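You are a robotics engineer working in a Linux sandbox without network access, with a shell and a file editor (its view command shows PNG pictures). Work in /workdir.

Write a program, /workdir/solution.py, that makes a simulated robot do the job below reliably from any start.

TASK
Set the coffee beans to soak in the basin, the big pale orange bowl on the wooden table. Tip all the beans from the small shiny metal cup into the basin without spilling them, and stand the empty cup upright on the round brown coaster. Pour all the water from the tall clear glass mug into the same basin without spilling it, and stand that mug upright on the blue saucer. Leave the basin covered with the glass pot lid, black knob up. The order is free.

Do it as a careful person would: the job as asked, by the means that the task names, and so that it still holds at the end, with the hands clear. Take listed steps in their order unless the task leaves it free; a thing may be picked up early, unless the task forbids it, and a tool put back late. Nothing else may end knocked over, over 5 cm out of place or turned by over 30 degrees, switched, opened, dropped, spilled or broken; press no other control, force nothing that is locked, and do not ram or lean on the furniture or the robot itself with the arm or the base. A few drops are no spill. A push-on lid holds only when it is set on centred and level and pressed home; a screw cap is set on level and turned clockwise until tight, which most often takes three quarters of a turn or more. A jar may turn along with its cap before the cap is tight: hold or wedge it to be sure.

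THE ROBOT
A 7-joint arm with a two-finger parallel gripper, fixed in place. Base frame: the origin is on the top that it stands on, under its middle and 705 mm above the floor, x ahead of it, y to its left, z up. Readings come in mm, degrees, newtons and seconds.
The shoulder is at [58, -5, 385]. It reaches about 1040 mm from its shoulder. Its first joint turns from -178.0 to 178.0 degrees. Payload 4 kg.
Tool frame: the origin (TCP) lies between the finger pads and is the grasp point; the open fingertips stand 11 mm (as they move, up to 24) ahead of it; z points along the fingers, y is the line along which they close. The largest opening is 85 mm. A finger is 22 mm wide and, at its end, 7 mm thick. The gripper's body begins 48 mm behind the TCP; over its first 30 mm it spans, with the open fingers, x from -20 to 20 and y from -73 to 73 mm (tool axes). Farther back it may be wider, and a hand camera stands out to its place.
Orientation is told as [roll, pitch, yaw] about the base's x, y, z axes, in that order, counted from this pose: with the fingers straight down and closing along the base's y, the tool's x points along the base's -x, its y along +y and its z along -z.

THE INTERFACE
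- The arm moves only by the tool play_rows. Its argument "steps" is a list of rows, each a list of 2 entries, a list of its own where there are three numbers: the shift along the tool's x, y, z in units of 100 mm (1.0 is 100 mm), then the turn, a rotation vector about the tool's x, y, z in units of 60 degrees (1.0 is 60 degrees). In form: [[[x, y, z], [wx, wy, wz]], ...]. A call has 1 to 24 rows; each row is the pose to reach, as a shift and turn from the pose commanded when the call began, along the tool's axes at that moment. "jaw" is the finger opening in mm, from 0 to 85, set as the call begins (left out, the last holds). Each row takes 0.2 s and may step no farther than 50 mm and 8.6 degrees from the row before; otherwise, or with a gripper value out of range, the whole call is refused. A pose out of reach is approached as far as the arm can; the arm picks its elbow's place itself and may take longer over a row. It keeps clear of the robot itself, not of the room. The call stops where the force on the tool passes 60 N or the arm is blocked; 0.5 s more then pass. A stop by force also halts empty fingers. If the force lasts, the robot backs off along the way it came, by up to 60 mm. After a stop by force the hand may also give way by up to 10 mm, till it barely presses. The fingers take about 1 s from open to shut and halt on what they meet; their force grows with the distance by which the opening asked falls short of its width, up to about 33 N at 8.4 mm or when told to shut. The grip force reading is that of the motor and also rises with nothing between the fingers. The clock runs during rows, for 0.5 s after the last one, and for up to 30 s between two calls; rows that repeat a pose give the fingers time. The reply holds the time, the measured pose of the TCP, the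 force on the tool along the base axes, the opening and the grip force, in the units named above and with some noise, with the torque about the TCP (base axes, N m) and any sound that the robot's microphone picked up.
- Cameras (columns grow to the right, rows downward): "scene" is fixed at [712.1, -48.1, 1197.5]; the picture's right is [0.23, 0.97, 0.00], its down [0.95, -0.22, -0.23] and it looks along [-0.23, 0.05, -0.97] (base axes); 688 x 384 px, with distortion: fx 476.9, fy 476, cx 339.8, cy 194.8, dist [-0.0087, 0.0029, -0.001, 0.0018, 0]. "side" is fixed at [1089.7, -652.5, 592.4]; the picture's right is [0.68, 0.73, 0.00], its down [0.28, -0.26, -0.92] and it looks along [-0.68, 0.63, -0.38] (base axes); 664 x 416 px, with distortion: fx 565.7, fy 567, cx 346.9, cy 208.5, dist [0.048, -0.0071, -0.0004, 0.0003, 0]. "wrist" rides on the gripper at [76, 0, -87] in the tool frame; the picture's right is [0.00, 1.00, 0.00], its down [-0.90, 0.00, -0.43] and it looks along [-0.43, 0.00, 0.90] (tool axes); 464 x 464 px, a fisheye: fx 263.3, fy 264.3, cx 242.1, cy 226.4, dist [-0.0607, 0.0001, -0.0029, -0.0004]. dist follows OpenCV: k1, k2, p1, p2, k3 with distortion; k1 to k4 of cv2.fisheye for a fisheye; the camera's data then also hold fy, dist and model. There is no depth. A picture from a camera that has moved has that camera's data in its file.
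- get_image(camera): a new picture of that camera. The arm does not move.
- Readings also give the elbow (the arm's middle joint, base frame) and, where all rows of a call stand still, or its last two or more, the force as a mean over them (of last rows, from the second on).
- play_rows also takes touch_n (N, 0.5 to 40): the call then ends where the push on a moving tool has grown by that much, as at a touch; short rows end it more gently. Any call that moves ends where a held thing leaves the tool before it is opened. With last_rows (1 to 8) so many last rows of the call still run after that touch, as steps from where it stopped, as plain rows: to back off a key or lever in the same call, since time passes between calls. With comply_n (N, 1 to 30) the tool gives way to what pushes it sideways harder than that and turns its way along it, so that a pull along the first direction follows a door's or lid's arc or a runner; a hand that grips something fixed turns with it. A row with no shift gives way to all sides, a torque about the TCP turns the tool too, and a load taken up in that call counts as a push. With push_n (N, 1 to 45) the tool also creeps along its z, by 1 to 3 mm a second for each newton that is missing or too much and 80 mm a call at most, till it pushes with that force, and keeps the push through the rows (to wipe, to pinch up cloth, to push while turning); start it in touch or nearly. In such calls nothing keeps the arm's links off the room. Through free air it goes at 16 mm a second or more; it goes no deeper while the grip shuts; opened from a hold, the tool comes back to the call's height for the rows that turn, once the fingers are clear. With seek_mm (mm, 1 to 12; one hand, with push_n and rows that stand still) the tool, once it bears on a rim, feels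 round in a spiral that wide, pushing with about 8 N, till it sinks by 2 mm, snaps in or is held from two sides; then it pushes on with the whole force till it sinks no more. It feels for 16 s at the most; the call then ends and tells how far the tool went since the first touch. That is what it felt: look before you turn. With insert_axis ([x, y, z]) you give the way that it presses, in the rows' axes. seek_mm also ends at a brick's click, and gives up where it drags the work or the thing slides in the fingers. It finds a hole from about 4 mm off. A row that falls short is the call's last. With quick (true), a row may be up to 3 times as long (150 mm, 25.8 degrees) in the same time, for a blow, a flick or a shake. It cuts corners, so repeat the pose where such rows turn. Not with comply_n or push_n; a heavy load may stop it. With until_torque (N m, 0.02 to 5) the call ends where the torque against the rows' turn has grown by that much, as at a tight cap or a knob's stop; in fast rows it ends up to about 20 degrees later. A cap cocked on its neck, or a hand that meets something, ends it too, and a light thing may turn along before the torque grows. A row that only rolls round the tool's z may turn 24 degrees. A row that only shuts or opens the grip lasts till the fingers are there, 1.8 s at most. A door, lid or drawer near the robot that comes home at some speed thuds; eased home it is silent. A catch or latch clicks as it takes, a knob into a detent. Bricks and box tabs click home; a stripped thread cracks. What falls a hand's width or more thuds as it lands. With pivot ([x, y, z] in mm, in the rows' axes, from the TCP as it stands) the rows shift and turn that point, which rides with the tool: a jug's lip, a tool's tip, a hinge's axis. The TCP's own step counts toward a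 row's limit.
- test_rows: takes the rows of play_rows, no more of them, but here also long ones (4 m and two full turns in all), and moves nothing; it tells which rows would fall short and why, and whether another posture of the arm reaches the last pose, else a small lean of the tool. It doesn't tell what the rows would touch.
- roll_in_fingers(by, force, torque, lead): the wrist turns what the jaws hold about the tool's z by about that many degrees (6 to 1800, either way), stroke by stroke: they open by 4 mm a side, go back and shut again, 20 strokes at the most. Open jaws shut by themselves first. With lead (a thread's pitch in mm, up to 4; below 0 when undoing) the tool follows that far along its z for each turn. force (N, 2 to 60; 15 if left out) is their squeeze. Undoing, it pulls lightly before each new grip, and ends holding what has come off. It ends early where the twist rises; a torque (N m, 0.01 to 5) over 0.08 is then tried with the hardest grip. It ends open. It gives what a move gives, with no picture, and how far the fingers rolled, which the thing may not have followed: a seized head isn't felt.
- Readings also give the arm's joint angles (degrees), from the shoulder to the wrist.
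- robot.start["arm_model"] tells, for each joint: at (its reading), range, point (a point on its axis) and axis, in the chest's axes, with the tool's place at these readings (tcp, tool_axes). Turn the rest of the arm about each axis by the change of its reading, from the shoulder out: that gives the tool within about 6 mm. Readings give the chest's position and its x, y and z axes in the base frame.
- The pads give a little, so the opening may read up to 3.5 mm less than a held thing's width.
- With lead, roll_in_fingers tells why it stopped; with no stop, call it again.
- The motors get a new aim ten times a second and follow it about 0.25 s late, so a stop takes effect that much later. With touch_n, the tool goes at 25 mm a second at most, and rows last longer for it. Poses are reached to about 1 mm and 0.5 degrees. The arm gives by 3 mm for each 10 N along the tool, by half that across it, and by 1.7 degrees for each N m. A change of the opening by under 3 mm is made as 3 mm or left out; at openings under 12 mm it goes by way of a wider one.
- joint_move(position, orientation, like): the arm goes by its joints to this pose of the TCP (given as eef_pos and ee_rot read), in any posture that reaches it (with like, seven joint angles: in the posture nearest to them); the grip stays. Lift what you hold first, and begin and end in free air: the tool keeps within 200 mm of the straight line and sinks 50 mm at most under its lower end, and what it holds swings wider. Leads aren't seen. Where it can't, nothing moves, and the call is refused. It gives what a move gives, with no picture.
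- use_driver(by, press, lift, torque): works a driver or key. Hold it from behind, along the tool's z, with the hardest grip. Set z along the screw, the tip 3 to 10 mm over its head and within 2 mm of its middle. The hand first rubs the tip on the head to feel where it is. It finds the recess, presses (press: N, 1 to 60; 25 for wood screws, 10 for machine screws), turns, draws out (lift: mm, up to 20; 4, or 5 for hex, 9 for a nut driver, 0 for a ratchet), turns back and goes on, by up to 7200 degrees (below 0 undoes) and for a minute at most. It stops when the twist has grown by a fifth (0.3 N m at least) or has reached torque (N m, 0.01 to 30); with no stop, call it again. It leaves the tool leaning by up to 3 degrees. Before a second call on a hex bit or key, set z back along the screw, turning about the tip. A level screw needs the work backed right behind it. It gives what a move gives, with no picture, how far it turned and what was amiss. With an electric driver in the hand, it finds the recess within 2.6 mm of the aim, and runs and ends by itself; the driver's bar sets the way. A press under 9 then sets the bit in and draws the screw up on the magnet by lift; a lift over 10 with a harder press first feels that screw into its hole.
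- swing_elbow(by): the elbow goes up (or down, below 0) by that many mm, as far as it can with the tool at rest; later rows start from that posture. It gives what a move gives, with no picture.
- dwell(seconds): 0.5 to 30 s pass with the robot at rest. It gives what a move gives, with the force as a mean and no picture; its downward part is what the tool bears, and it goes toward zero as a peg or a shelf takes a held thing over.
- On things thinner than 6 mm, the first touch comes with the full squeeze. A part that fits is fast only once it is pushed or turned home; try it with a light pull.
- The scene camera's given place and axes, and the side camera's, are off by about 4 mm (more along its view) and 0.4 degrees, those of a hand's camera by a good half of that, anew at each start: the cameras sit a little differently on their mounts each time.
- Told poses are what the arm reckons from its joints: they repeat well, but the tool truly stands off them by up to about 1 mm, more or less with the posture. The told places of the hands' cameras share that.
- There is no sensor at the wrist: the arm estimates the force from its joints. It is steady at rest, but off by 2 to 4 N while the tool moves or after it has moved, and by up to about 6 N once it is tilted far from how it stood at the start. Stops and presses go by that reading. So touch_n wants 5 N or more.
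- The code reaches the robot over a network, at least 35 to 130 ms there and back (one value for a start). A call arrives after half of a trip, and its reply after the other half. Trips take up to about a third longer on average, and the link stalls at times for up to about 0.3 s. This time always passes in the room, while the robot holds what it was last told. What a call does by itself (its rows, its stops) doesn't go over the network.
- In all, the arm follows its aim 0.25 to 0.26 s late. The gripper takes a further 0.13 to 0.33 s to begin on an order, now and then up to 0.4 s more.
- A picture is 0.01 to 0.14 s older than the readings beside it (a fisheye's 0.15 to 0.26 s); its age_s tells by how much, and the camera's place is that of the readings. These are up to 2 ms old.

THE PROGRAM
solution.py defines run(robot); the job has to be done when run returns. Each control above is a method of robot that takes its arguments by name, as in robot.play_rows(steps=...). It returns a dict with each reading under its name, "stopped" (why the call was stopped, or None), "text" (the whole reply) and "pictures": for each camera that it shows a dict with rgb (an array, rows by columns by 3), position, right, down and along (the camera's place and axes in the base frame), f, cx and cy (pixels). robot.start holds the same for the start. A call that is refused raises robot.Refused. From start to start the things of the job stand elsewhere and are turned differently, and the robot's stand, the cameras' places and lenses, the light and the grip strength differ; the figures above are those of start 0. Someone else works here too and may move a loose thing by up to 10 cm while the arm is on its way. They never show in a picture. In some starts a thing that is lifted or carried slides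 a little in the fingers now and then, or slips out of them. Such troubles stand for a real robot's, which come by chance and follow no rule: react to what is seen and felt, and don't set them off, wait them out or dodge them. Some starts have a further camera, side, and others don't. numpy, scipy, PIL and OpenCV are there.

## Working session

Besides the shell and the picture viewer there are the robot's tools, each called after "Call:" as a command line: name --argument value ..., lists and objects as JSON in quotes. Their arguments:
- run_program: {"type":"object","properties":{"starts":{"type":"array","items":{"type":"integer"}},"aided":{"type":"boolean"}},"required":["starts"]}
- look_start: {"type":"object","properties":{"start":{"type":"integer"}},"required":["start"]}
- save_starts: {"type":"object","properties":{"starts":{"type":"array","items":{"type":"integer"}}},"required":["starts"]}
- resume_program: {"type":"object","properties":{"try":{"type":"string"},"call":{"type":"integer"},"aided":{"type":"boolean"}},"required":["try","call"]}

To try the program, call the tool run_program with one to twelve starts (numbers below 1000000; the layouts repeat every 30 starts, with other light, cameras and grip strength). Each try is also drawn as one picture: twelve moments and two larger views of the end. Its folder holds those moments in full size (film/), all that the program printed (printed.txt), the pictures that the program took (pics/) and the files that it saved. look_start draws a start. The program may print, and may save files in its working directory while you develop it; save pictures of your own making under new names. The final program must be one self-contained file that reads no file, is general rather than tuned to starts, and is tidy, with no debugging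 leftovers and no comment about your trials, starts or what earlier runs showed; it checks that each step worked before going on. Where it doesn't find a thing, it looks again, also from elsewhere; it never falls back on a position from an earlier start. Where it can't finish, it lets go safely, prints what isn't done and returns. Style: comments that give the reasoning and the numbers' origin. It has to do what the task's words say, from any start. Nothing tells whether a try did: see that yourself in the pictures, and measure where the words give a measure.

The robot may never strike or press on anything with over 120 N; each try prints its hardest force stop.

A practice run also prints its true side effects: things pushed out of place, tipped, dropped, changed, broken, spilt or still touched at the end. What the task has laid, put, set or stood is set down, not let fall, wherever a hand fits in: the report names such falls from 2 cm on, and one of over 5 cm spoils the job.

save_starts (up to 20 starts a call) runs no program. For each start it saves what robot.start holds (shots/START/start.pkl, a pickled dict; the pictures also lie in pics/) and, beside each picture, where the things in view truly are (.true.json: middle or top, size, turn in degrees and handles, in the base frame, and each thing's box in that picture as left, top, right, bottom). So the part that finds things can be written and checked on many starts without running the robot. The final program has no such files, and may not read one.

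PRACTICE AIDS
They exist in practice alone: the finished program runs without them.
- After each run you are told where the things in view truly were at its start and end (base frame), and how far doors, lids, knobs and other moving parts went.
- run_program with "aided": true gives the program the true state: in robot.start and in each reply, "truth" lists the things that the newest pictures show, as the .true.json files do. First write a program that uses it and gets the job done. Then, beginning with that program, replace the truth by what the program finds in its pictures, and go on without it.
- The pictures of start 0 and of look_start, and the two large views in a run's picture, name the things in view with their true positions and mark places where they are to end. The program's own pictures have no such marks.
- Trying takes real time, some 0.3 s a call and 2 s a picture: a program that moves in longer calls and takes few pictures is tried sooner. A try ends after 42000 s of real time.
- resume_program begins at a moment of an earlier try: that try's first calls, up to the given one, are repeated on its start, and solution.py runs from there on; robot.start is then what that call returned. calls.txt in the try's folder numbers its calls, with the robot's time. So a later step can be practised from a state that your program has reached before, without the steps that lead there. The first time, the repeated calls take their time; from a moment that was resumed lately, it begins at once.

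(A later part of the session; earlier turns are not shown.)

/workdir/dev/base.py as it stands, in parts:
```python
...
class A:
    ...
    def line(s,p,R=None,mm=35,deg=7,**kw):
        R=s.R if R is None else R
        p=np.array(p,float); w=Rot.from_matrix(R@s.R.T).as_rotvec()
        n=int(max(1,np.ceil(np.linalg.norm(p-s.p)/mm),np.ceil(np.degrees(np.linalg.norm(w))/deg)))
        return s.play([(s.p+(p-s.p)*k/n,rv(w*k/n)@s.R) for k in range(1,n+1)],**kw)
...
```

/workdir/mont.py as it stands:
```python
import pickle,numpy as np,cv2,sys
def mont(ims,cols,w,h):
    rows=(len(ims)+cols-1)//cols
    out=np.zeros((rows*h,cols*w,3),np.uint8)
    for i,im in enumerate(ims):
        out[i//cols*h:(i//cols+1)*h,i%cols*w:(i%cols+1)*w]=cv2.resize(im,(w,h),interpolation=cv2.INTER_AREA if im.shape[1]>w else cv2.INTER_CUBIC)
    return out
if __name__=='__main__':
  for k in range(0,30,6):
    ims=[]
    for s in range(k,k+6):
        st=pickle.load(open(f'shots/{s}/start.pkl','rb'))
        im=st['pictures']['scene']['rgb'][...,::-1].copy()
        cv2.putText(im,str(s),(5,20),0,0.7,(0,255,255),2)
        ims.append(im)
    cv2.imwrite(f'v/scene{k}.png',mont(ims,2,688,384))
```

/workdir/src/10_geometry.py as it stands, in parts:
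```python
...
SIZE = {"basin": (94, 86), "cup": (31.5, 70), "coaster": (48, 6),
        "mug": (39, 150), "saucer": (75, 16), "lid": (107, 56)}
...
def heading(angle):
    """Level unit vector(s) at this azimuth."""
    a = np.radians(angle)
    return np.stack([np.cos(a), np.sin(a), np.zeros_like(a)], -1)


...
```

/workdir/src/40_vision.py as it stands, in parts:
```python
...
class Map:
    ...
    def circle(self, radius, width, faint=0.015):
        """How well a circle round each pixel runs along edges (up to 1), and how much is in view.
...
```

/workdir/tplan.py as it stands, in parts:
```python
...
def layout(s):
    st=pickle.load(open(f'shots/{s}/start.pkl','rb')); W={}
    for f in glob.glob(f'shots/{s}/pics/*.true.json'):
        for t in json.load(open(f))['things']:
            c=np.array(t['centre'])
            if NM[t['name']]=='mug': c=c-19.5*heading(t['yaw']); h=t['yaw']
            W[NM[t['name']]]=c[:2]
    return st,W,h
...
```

View /workdir/v/t.png

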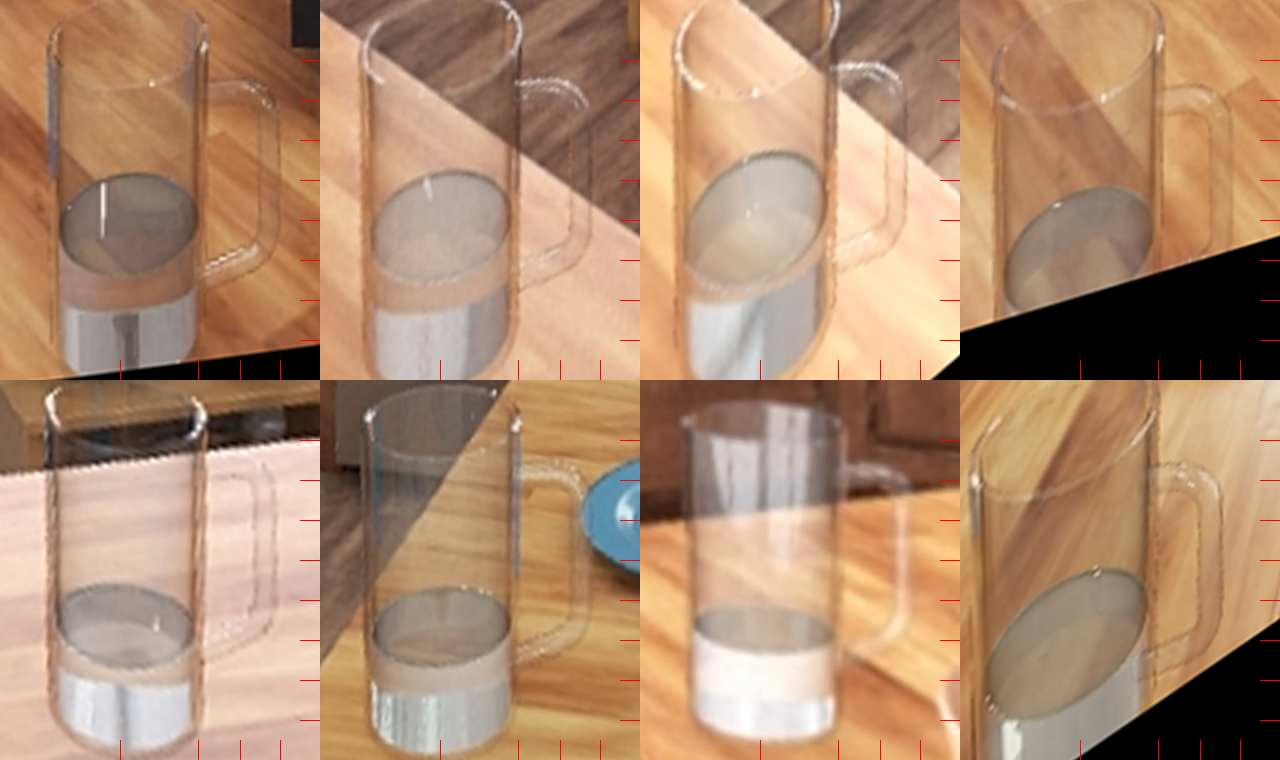

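```bash
cd /workdir; sleep 200; cat o1.txt
```

```text
0 cup 7.6 48 6.9 25 -45.0 [  8.4  70.3 -37.5  68.8 -87.5 -70.6  59.5] [  0.9   3.3   2.8 -60.  -30. ]
0   mug 50 5.2 36 6.5 20 -30.0 [ -25.6   36.8    0.   119.6 -141.   -61.8   20.9] [  0.2   3.8   2.5 -60.  -90. ] rel -121.0 296.0
1 cup 7.8 46 6.7 35 -75.0 [  19.3   62.1  -40.5  101.1 -111.9  -85.9    7.6] [  1.1   3.4   2.2 -90.  -30. ]
1   mug 50 0.0 0 rel -172.0 905.0
1   mug 70 0.0 0 rel -172.0 905.0
1   mug 90 0.0 0 rel -172.0 905.0
2 cup 7.2 12 9.9 35 0.0 [ 61.4  60.7 -41.1 108.7 -89.5 -79.2  21.5] [  0.2   5.    4.6 -30.  -30. ]
2   mug 50 5.8 40 8.2 20 10.0 [-21.4  37.4   0.1 118.  105.9 -46.7 -34.6] [  0.7   4.7   2.8 135.   90. ] rel 63.0 479.0
2   mug 70 5.8 40 8.2 20 10.0 [-21.4  37.4   0.1 118.  105.9 -46.7 -34.6] [  0.7   4.7   2.8 135.   90. ] rel 63.0 479.0
2   mug 90 5.7 40 8.2 20 10.0 [-21.4  37.4   0.1 118.  105.9 -46.7 -34.6] [  0.7   4.7   2.8 135.   90. ] rel 63.0 479.0
3 cup 7.9 48 6.0 35 -105.0 [  48.1   58.5   42.   110.     4.4   45.4 -123.4] [   1.1    2.6    2.2 -105.     0. ]
3   mug 50 2.9 22 6.8 20 50.0 [ -56.8   68.9   37.7   47.5   97.   -52.5 -103.3] [  0.7   3.6   2.4 -75.  -30. ] rel 79.0 868.0
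4 cup 7.9 48 6.8 35 -30.0 [  89.2   67.5    0.    60.1 -141.3  -80.8   44.4] [  1.2   3.    2.6 -45.  -30. ]
4   mug 50 6.0 48 6.8 20 -50.0 [-47.3  39.8   0.  111.  138.5 -64.4 -27.2] [  1.4   2.8   2.5 120.   30. ] rel 39.0 357.0
5 cup 7.2 48 7.7 35 165.0 [ -8.9  59.5 -41.6 116.2   8.3  50.2 130.1] [ 1.1  3.3  3.4 90.   0. ]
5   mug 50 0.0 0 rel -154.0 828.0
5   mug 70 0.0 0 rel -154.0 828.0
5   mug 90 0.0 0 rel -154.0 828.0
6 cup 7.4 48 6.0 35 45.0 [-89.5  59.3 -41.7 118.1 -18.8  25.8 123.6] [ 0.4  3.   2.6 45.   0. ]
6   mug 50 5.5 37 6.2 20 30.0 [-61.   61.4  40.4  69.9  87.3 -51.8 -87.4] [   0.4    3.1    2.7 -120.   -30. ] rel 57.0 803.0
7 cup 7.4 48 6.1 35 105.0 [-49.   59.5 -41.6 116.2  -3.8  39.  124.6] [ 0.3  3.2  2.5 45.   0. ]
7   mug 50 0.0 0 rel 155.0 810.0
7   mug 70 0.0 0 rel 155.0 810.0
7   mug 90 0.0 0 rel 155.0 810.0
8 cup 8.0 48 6.3 35 120.0 [ -7.2  61.9 -40.6 102.3 -15.7  34.7 115.6] [ 0.7  2.9  2.7 75.   0. ]
8   mug 50 0.0 0 rel -127.0 801.0
8   mug 70 3.4 23 9.2 20 -70.0 [  7.3  72.   -0.   32.9  47.   67.8 -89.1] [  3.5   2.8   2.9 -75.    0. ] rel -127.0 801.0
8   mug 90 6.4 41 6.8 20 -90.0 [  4.   59.9  -0.   61.2  55.6  41.1 -87.9] [  1.1   2.7   3.  -75.    0. ] rel -127.0 801.0
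9 cup 8.0 46 6.4 35 75.0 [-57.7  59.6 -41.6 115.7 -18.8  26.8 122.2] [ 1.   2.9  2.5 30.   0. ]
9   mug 50 5.4 32 6.7 20 -30.0 [-66.7  66.   38.6  56.   97.2 -80.8 -68.9] [ 0.9  2.9  2.9 15.  30. ] rel 31.0 731.0
10 cup 7.2 21 6.8 35 -45.0 [  85.8   57.8   42.4  114.3   19.5   28.1 -119.7] [  0.8   2.8   3.1 -75.    0. ]
10   mug 50 5.6 36 8.3 20 -10.0 [  10.7   62.4    0.    55.4 -127.9  -58.2   81. ] [  2.3   3.4   2.6 -45.   90. ] rel -65.0 756.0
10   mug 70 5.9 39 8.3 20 -10.0 [  10.7   62.4    0.    55.4 -127.9  -58.2   81. ] [  2.3   3.4   2.6 -45.   90. ] rel -65.0 756.0
10   mug 90 6.4 33 6.1 20 -90.0 [  6.4  57.   42.6  83.5  81.  -51.2 -78.7] [  0.5   3.1   2.5 -60.  -30. ] rel -65.0 756.0
11 cup 8.0 27 6.4 35 90.0 [-25.   61.1 -40.9 106.3 -25.6  23.6 115.6] [ 0.5  3.1  2.8 90.   0. ]
11   mug 50 5.3 34 8.5 20 30.0 [ -9.8  65.1  38.9  58.7  94.7 -74.5 -73.3] [  2.4   3.3   2.8 -45.  -30. ] rel 83.0 754.0
11   mug 70 5.5 34 8.5 20 30.0 [ -9.8  65.1  38.9  58.7  94.7 -74.5 -73.3] [  2.4   3.3   2.8 -45.  -30. ] rel 83.0 754.0
11   mug 90 5.5 34 8.5 20 30.0 [ -9.8  65.1  38.9  58.7  94.7 -74.5 -73.3] [  2.4   3.3   2.8 -45.  -30. ] rel 83.0 754.0
12 cup 8.5 41 6.2 35 -90.0 [  38.7   57.4   42.7  117.4   23.5   24.2 -121.8] [   0.8    2.6    2.8 -120.     0. ]
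12   mug 50 5.3 29 6.8 20 20.0 [-58.4  56.2  -0.2  70.    3.7   8.8  -4.1] [   0.7    3.5    2.5 -105.   -90. ] rel 19.0 834.0
13 cup 8.2 48 6.0 35 -120.0 [  35.9   59.9   41.3  103.1    1.9   52.8 -124.6] [   0.5    2.6    2.9 -120.     0. ]
13   mug 50 5.6 35 6.9 20 10.0 [ -46.    54.3    0.    74.6 -117.3  -41.2   78.1] [  0.6   3.6   2.7 -90.  -90. ] rel -31.0 741.0
14 cup 7.5 48 6.7 35 -105.0 [   1.7   49.4    0.1  116.4 -118.6  -50.5   17.7] [   0.3    3.4    3.1 -120.   -30. ]
14   mug 50 0.0 0 rel -61.0 687.0
14   mug 70 0.0 0 rel -61.0 687.0
14   mug 90 0.0 0 rel -61.0 687.0
15 cup 7.3 48 5.6 35 30.0 [-100.6   58.6  -42.   126.6  -33.4   16.5  135.1] [ 0.6  2.7  2.3 45.   0. ]
15   mug 50 2.8 18 7.2 20 -50.0 [ -59.3   74.9   36.2   30.3  107.2  -49.8 -122.2] [  1.5   2.9   2.7 -15.   30. ] rel -26.0 916.0
16 cup 8.5 48 5.8 35 -120.0 [  39.6   59.1   41.7  107.2    0.5   51.6 -125.8] [   0.3    2.6    2.9 -120.     0. ]
16   mug 50 0.0 0 rel -149.0 679.0
16   mug 70 1.8 12 10.2 20 -70.0 [ -30.6   66.     0.    46.9   45.3   79.7 -112.1] [   4.4    2.5    3.3 -120.     0. ] rel -149.0 679.0
16   mug 90 7.5 45 7.7 20 -80.0 [ -30.3   60.     0.    61.    49.8   67.8 -112.2] [   1.9    2.5    3.3 -120.     0. ] rel -149.0 679.0
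17 cup 8.3 48 5.9 35 120.0 [-50.8  59.9 -41.4 113.3   6.5  51.1 129.6] [ 0.3  3.1  2.5 60.   0. ]
17   mug 50 4.7 30 7.9 20 -30.0 [-47.3  66.   38.4  56.  -33.8  23.6  -4.9] [  2.    3.4   2.5 -90.   90. ] rel -46.0 872.0
18 cup 8.2 48 6.4 35 45.0 [-61.8  51.    0.  109.5 122.4 -53.3 -23.6] [ 0.3  3.5  2.6 30.  30. ]
18   mug 50 0.0 0 rel 174.0 846.0
18   mug 70 0.0 0 rel 174.0 846.0
18   mug 90 0.0 0 rel 174.0 846.0
19 cup 7.6 48 6.9 35 -120.0 [  15.6   56.4    0.    90.9 -148.5  -71.2   23.6] [   0.5    3.3    3.1 -120.   -30. ]
19   mug 50 6.2 40 7.5 20 0.0 [-57.3  52.6  45.4  97.7  87.6 -72.8 -51.1] [   1.5    3.4    2.6 -120.   -60. ] rel 47.0 620.0
20 cup 8.1 48 5.6 35 60.0 [-75.   58.9 -41.8 121.7 -21.1  23.  126.2] [ 0.6  2.7  2.3 45.   0. ]
20   mug 50 5.6 38 7.1 20 50.0 [-68.5  58.4  41.8  78.9 101.1 -86.9 -46.7] [   1.4    3.3    2.4 -120.   -60. ] rel 120.0 608.0
```

```bash
cd /workdir; sleep 120; tail -n +62 o1.txt; cat > t.py <<'E'
from tplan import *
from mont import mont
ims=[]
col={'basin':(80,140,230),'cup':(0,0,0),'coaster':(30,70,120),'mug':(0,160,0),'saucer':(230,140,40),'lid':(128,128,128)}
for s in range(30):
    st,W,h=layout(s); im=np.full((220,280,3),255,np.uint8); f=lambda p:(int(140+p[1]/7.5),int(50+p[0]/7.5))
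    cv2.rectangle(im,f((-90,-130)),f((130,215)),(0,0,0),1); cv2.circle(im,f((60,0)),6,(0,0,0),-1)
    for n,p in W.items(): cv2.circle(im,f(p),int(SIZE[n][0]/7.5+.5),col[n],-1 if n!='lid' else 1)
    cv2.line(im,f(W['mug']),f(W['mug']+110*heading(h)[:2]),(0,0,255),2)
    cv2.putText(im,str(s),(3,15),0,.5,(0,0,255),1); cv2.rectangle(im,(0,0),(279,219),(200,200,200),1); ims.append(im)
cv2.imwrite('v/t.png',mont(ims,5,280,220))
E
python3 t.py
```

```text
20   mug 50 5.6 38 7.1 20 50.0 [-68.5  58.4  41.8  78.9 101.1 -86.9 -46.7] [   1.4    3.3    2.4 -120.   -60. ] rel 120.0 608.0
21 cup 8.1 48 6.8 35 90.0 [-46.5  63.1 -40.   96.4  -9.4  45.6 117.6] [ 1.2  2.9  2.7 45.   0. ]
21   mug 50 6.0 41 6.4 20 -30.0 [-75.7  49.5   0.1  86.  108.6 -36.5 -69.8] [ 0.6  3.1  2.7 30.  30. ] rel 8.0 704.0
22 cup 7.4 48 6.0 35 90.0 [-55.5  62.  -40.5 101.4  -6.1  46.9 121.3] [ 0.4  3.   2.6 30.   0. ]
22   mug 50 5.1 31 6.8 20 -40.0 [-77.8  62.6 -40.2  70.4 -85.3 -50.2  86.7] [ 0.5  3.1  3.2 15.  30. ] rel -66.0 798.0
23 cup 7.6 48 5.7 35 90.0 [-63.3  58.8 -41.8 123.7  -5.6  31.7 125.5] [ 0.3  3.   2.4 45.   0. ]
23   mug 50 5.1 36 6.9 20 -40.0 [-66.6  55.7  -0.2  71.1  13.    8.4 -14.6] [ 1.1  3.1  2.7  0.  30. ] rel -42.0 830.0
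24 cup 7.6 46 5.9 35 75.0 [-48.   61.5 -40.7 103.7 -18.6  30.9 115.1] [ 0.5  2.9  2.6 75.   0. ]
24   mug 50 5.0 35 8.0 20 -40.0 [-54.   57.4  -0.   67.   58.7  41.4 -94.2] [   1.6    3.4    3.  -135.    30. ] rel -79.0 774.0
24   mug 70 4.9 33 6.8 20 -60.0 [-37.8  57.4  42.2  81.9 -52.6  12.4  12.2] [   1.2    3.3    2.3 -105.     0. ] rel -79.0 774.0
25 cup 6.9 39 6.9 35 150.0 [ -5.3  62.2 -40.3 100.2  -1.   53.6 125.1] [ 0.9  3.2  2.8 90.   0. ]
25   mug 50 5.6 42 6.4 20 -10.0 [  -6.1   64.    39.4   62.    92.4  -43.2 -102.9] [ 0.4  3.2  2.7 60.  60. ] rel 9.0 848.0
26 cup 7.8 48 6.6 35 75.0 [ -6.1  60.9   0.   77.8 -61.2  52.9 125.1] [ 0.5  3.5  2.6 75.   0. ]
26   mug 50 5.9 44 8.0 20 -30.0 [-98.4  36.1   0.1 121.8  97.5 -43.4 -31.9] [ 1.2  3.6  3.3 60.  30. ] rel 17.0 483.0
27 cup 8.3 48 6.3 35 105.0 [-30.4  59.7 -41.5 114.7 -16.1  29.3 121.7] [ 1.   2.7  2.5 75.   0. ]
27   mug 50 5.5 33 7.5 20 30.0 [ -26.1   57.6    0.    66.6 -128.3  -63.9   66.7] [   1.1    4.     2.4 -120.   -60. ] rel -36.0 673.0
28 cup 7.3 48 6.3 35 105.0 [-34.1  49.    0.  119.1 145.4 -54.5  -9.6] [ 0.3  3.7  2.4 15.  60. ]
28   mug 50 0.0 0 rel 175.0 816.0
28   mug 70 0.0 0 rel 175.0 816.0
28   mug 90 0.0 0 rel 175.0 816.0
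29 cup 7.9 44 7.3 35 75.0 [ -6.4  49.    0.1 118.6  94.  -44.6 -17.6] [ 0.4  3.4  3.5 60.  60. ]
29   mug 50 5.9 45 5.5 20 0.0 [-20.3  70.1 -37.5  47.9 -97.4 -46.9 107.9] [  0.9   2.5   2.1 -60.  -60. ] rel -23.0 876.0
```

View /workdir/v/t.png

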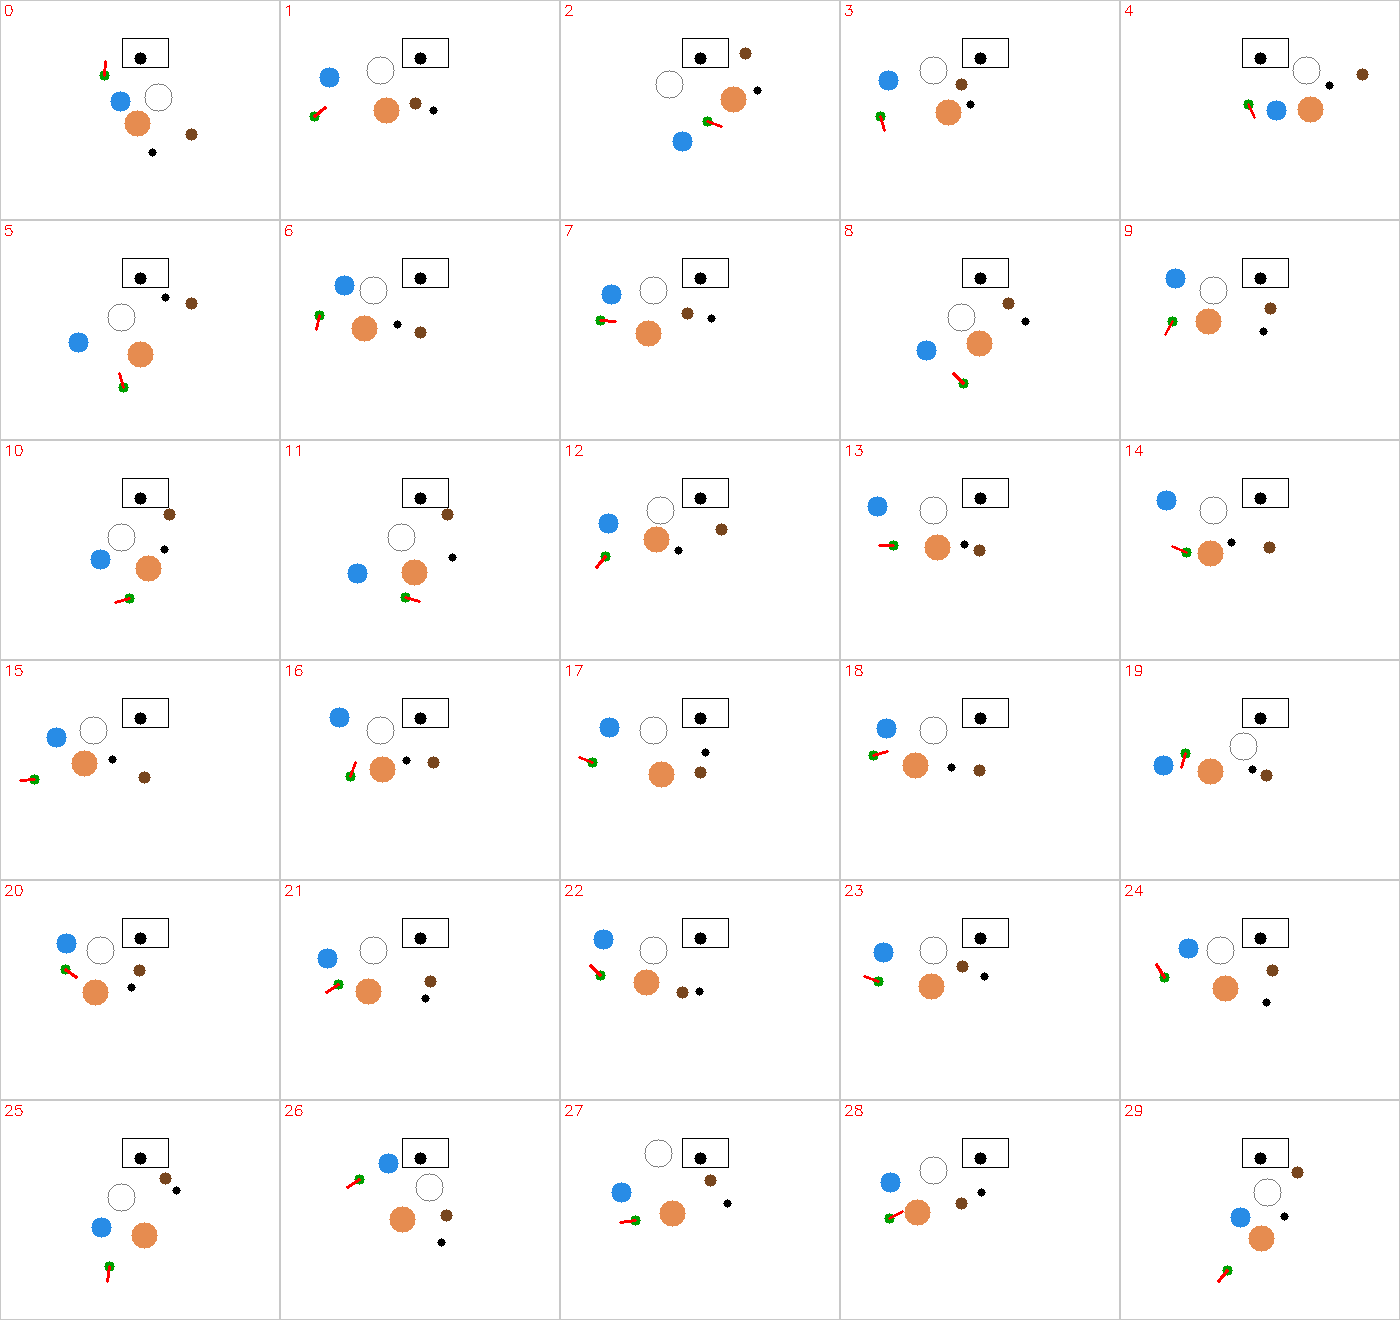

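```bash
cd /workdir; grep -v "^{" runs/006_start4/printed.txt | tail -22 | cut -c1-260; cat runs/006_start4/calls.txt | head -30 | cut -c1-200
```

```text
left 99.4 [188.4 761.  140.1] [ 67.9  60.2 -15.8  81.8  -0.7  -4.2  20.3] F [0.9, -0.4, -0.5] [0.34, -0.05, 0.1] 85.3 0.2 [188.0, 775.0, 41.0] 0 {} 
Grip(name='mug', dip=30, height=90, handle=-50.0) 75.0 [-47.3  39.8   0.  111.  138.5 -64.4 -27.2] (np.float64(0.6756614177780087), np.float64(2.784812731598723), np.float64(2.200315828148679), np.float64(120.0), 30)
view 119.9 [403.  -98.6 214.7] [-45.8  39.6   2.3 111.2 137.4 -65.2 -26.2] F [1.1, -0.2, -0.4] [0.17, -0.03, 0.0] 85.3 0.0 [424.0, -79.0, 75.0] 0 {} 
ready 123.4 [ 387.4 -158.2  132.3] [-57.7  62.6   0.8  95.4 139.2 -76.5 -15.8] F [-0.5, 0.6, -0.4] [0.06, -0.23, -0.06] 85.3 0.1 [424.0, -79.0, 75.0] 0 {} 
None
at 129.1 [407.  -89.2  91.9] [-53.2  66.2  -2.3 102.9 132.3 -65.4 -10.8] F [-0.7, -3.6, 4.5] [0.09, -0.24, 0.02] 85.3 0.1 [424.0, -78.0, 75.0] 1 {} 
grip 133.3 [406.8 -88.9  91.5] [-53.3  66.3  -2.3 102.9 132.2 -65.4 -10.7] F [-1.1, -3.0, 2.9] [0.2, -0.08, 0.07] 76.7 19.7 [424.0, -78.0, 75.0] 1 {} 
lift 136.7 [407.2 -87.7 120. ] [-53.4  62.4  -2.7 104.6 132.9 -66.7 -12.7] F [0.4, 1.4, -7.3] [0.28, -0.17, -0.09] 76.7 19.6 [425.0, -77.0, 104.0] 1 {} 
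135.0 30 [  8.8  72.4 -16.5  52.1 144.7 -89.5 -52.2] [252.  248.3 240.3 226.2 185.9 161.7 139.6 126.6 113.1 101.9  99.7  98.8  98.2]
TEST every row is in reach
True
over 143.2 [507.1 359.6 191.3] [  8.8  72.4 -16.4  52.4 144.5 -89.4 -52. ] F [0.1, 0.7, -3.5] [-0.14, -0.31, 0.08] 76.3 18.4 [506.0, 381.0, 171.0] 0 {} 
70.0 152.2 [538.  351.5 142.8] [ 25.2  44.8 -10.4 106.  150.2  -2.  -29. ] F [-0.1, 0.3, -6.2] [-0.03, 0.02, 0.05] 76.3 18.9 [560.0, 366.0, 130.0] 71 {} 
90.0 157.4 [527.6 353.7 141.6] [ 36.9  46.7  -8.4 118.1 147.   29.8 -28.5] F [0.6, 0.2, -5.5] [0.14, 0.14, 0.07] 76.3 18.8 [552.0, 368.0, 135.0] 90 {} 
110.0 162.7 [511.8 358.3 155.6] [ 51.3  53.8  -4.7 124.5 139.8  58.8 -29.2] F [1.5, -0.4, -3.9] [0.07, 0.19, 0.1] 76.3 19.7 [537.0, 372.0, 157.0] 110 {} 
120.0 166.7 [502.  361.6 161.2] [ 58.9  59.6  -2.7 124.3 133.   70.8 -29.2] F [1.1, 1.0, -5.0] [0.02, -0.14, -0.07] 76.3 18.8 [527.0, 376.0, 166.0] 121 {} 
back 176.3 [508.2 359.2 192.6] [ 10.6  71.8 -11.5  52.  140.6 -91.2 -50.6] F [0.4, 1.4, -3.1] [-0.05, -0.16, 0.07] 76.3 19.2 [508.0, 380.0, 172.0] 0 {} 
above 181.0 [453.8 125.1 134.9] [-15.6  65.6  -6.8  84.8 143.6 -78.6 -25.7] F [1.6, 1.3, -2.5] [-0.16, -0.09, 0.35] 76.3 18.8 [459.0, 145.0, 114.0] 0 {} 
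stopped in row 8: the force on the tool changed by as much as was asked; the commanded pose now lies on the row's line, as far along as the tool got
down 188.5 [454.3 125.1 100.7] [-15.4  69.9  -7.   82.5 144.3 -77.1 -24.7] F [-0.2, 0.9, -3.5] [-0.04, -0.19, 0.03] 76.3 18.5 [459.0, 146.0, 80.0] 0 {} 
open 192.3 [454.4 124.8 101. ] [-15.3  69.5  -6.8  82.8 144.3 -76.8 -24.8] F [-0.2, -0.6, 1.8] [0.15, -0.07, 0.15] 85.3 0.0 [459.0, 146.0, 80.0] 0 {} 
left 197.1 [460.1 114.  224.8] [-10.6  46.4  -3.1  91.5 146.8 -76.  -34.1] F [1.0, 1.0, 0.4] [0.07, -0.03, -0.04] 85.3 0.0 [459.0, 145.0, 80.0] 0 {} 
1 13.1 s joint_move
2 17.7 s joint_move
3 17.8 s get_image
4 19.4 s dwell
5 21.0 s play_rows
6 21.1 s get_image
7 22.6 s dwell
8 26.8 s play_rows
9 28.4 s dwell
10 31.0 s play_rows
11 32.5 s dwell
12 34.3 s play_rows
13 35.9 s dwell
14 36.0 s get_image
15 36.3 s test_rows
16 39.1 s play_rows
17 40.7 s dwell
18 40.8 s get_image
19 44.4 s play_rows
20 44.4 s get_image
21 48.0 s play_rows
22 48.1 s get_image
23 49.7 s dwell
24 53.3 s play_rows
25 53.3 s get_image
26 54.9 s dwell
27 58.5 s play_rows
28 58.6 s get_image
29 60.2 s dwell
30 63.8 s play_rows
```

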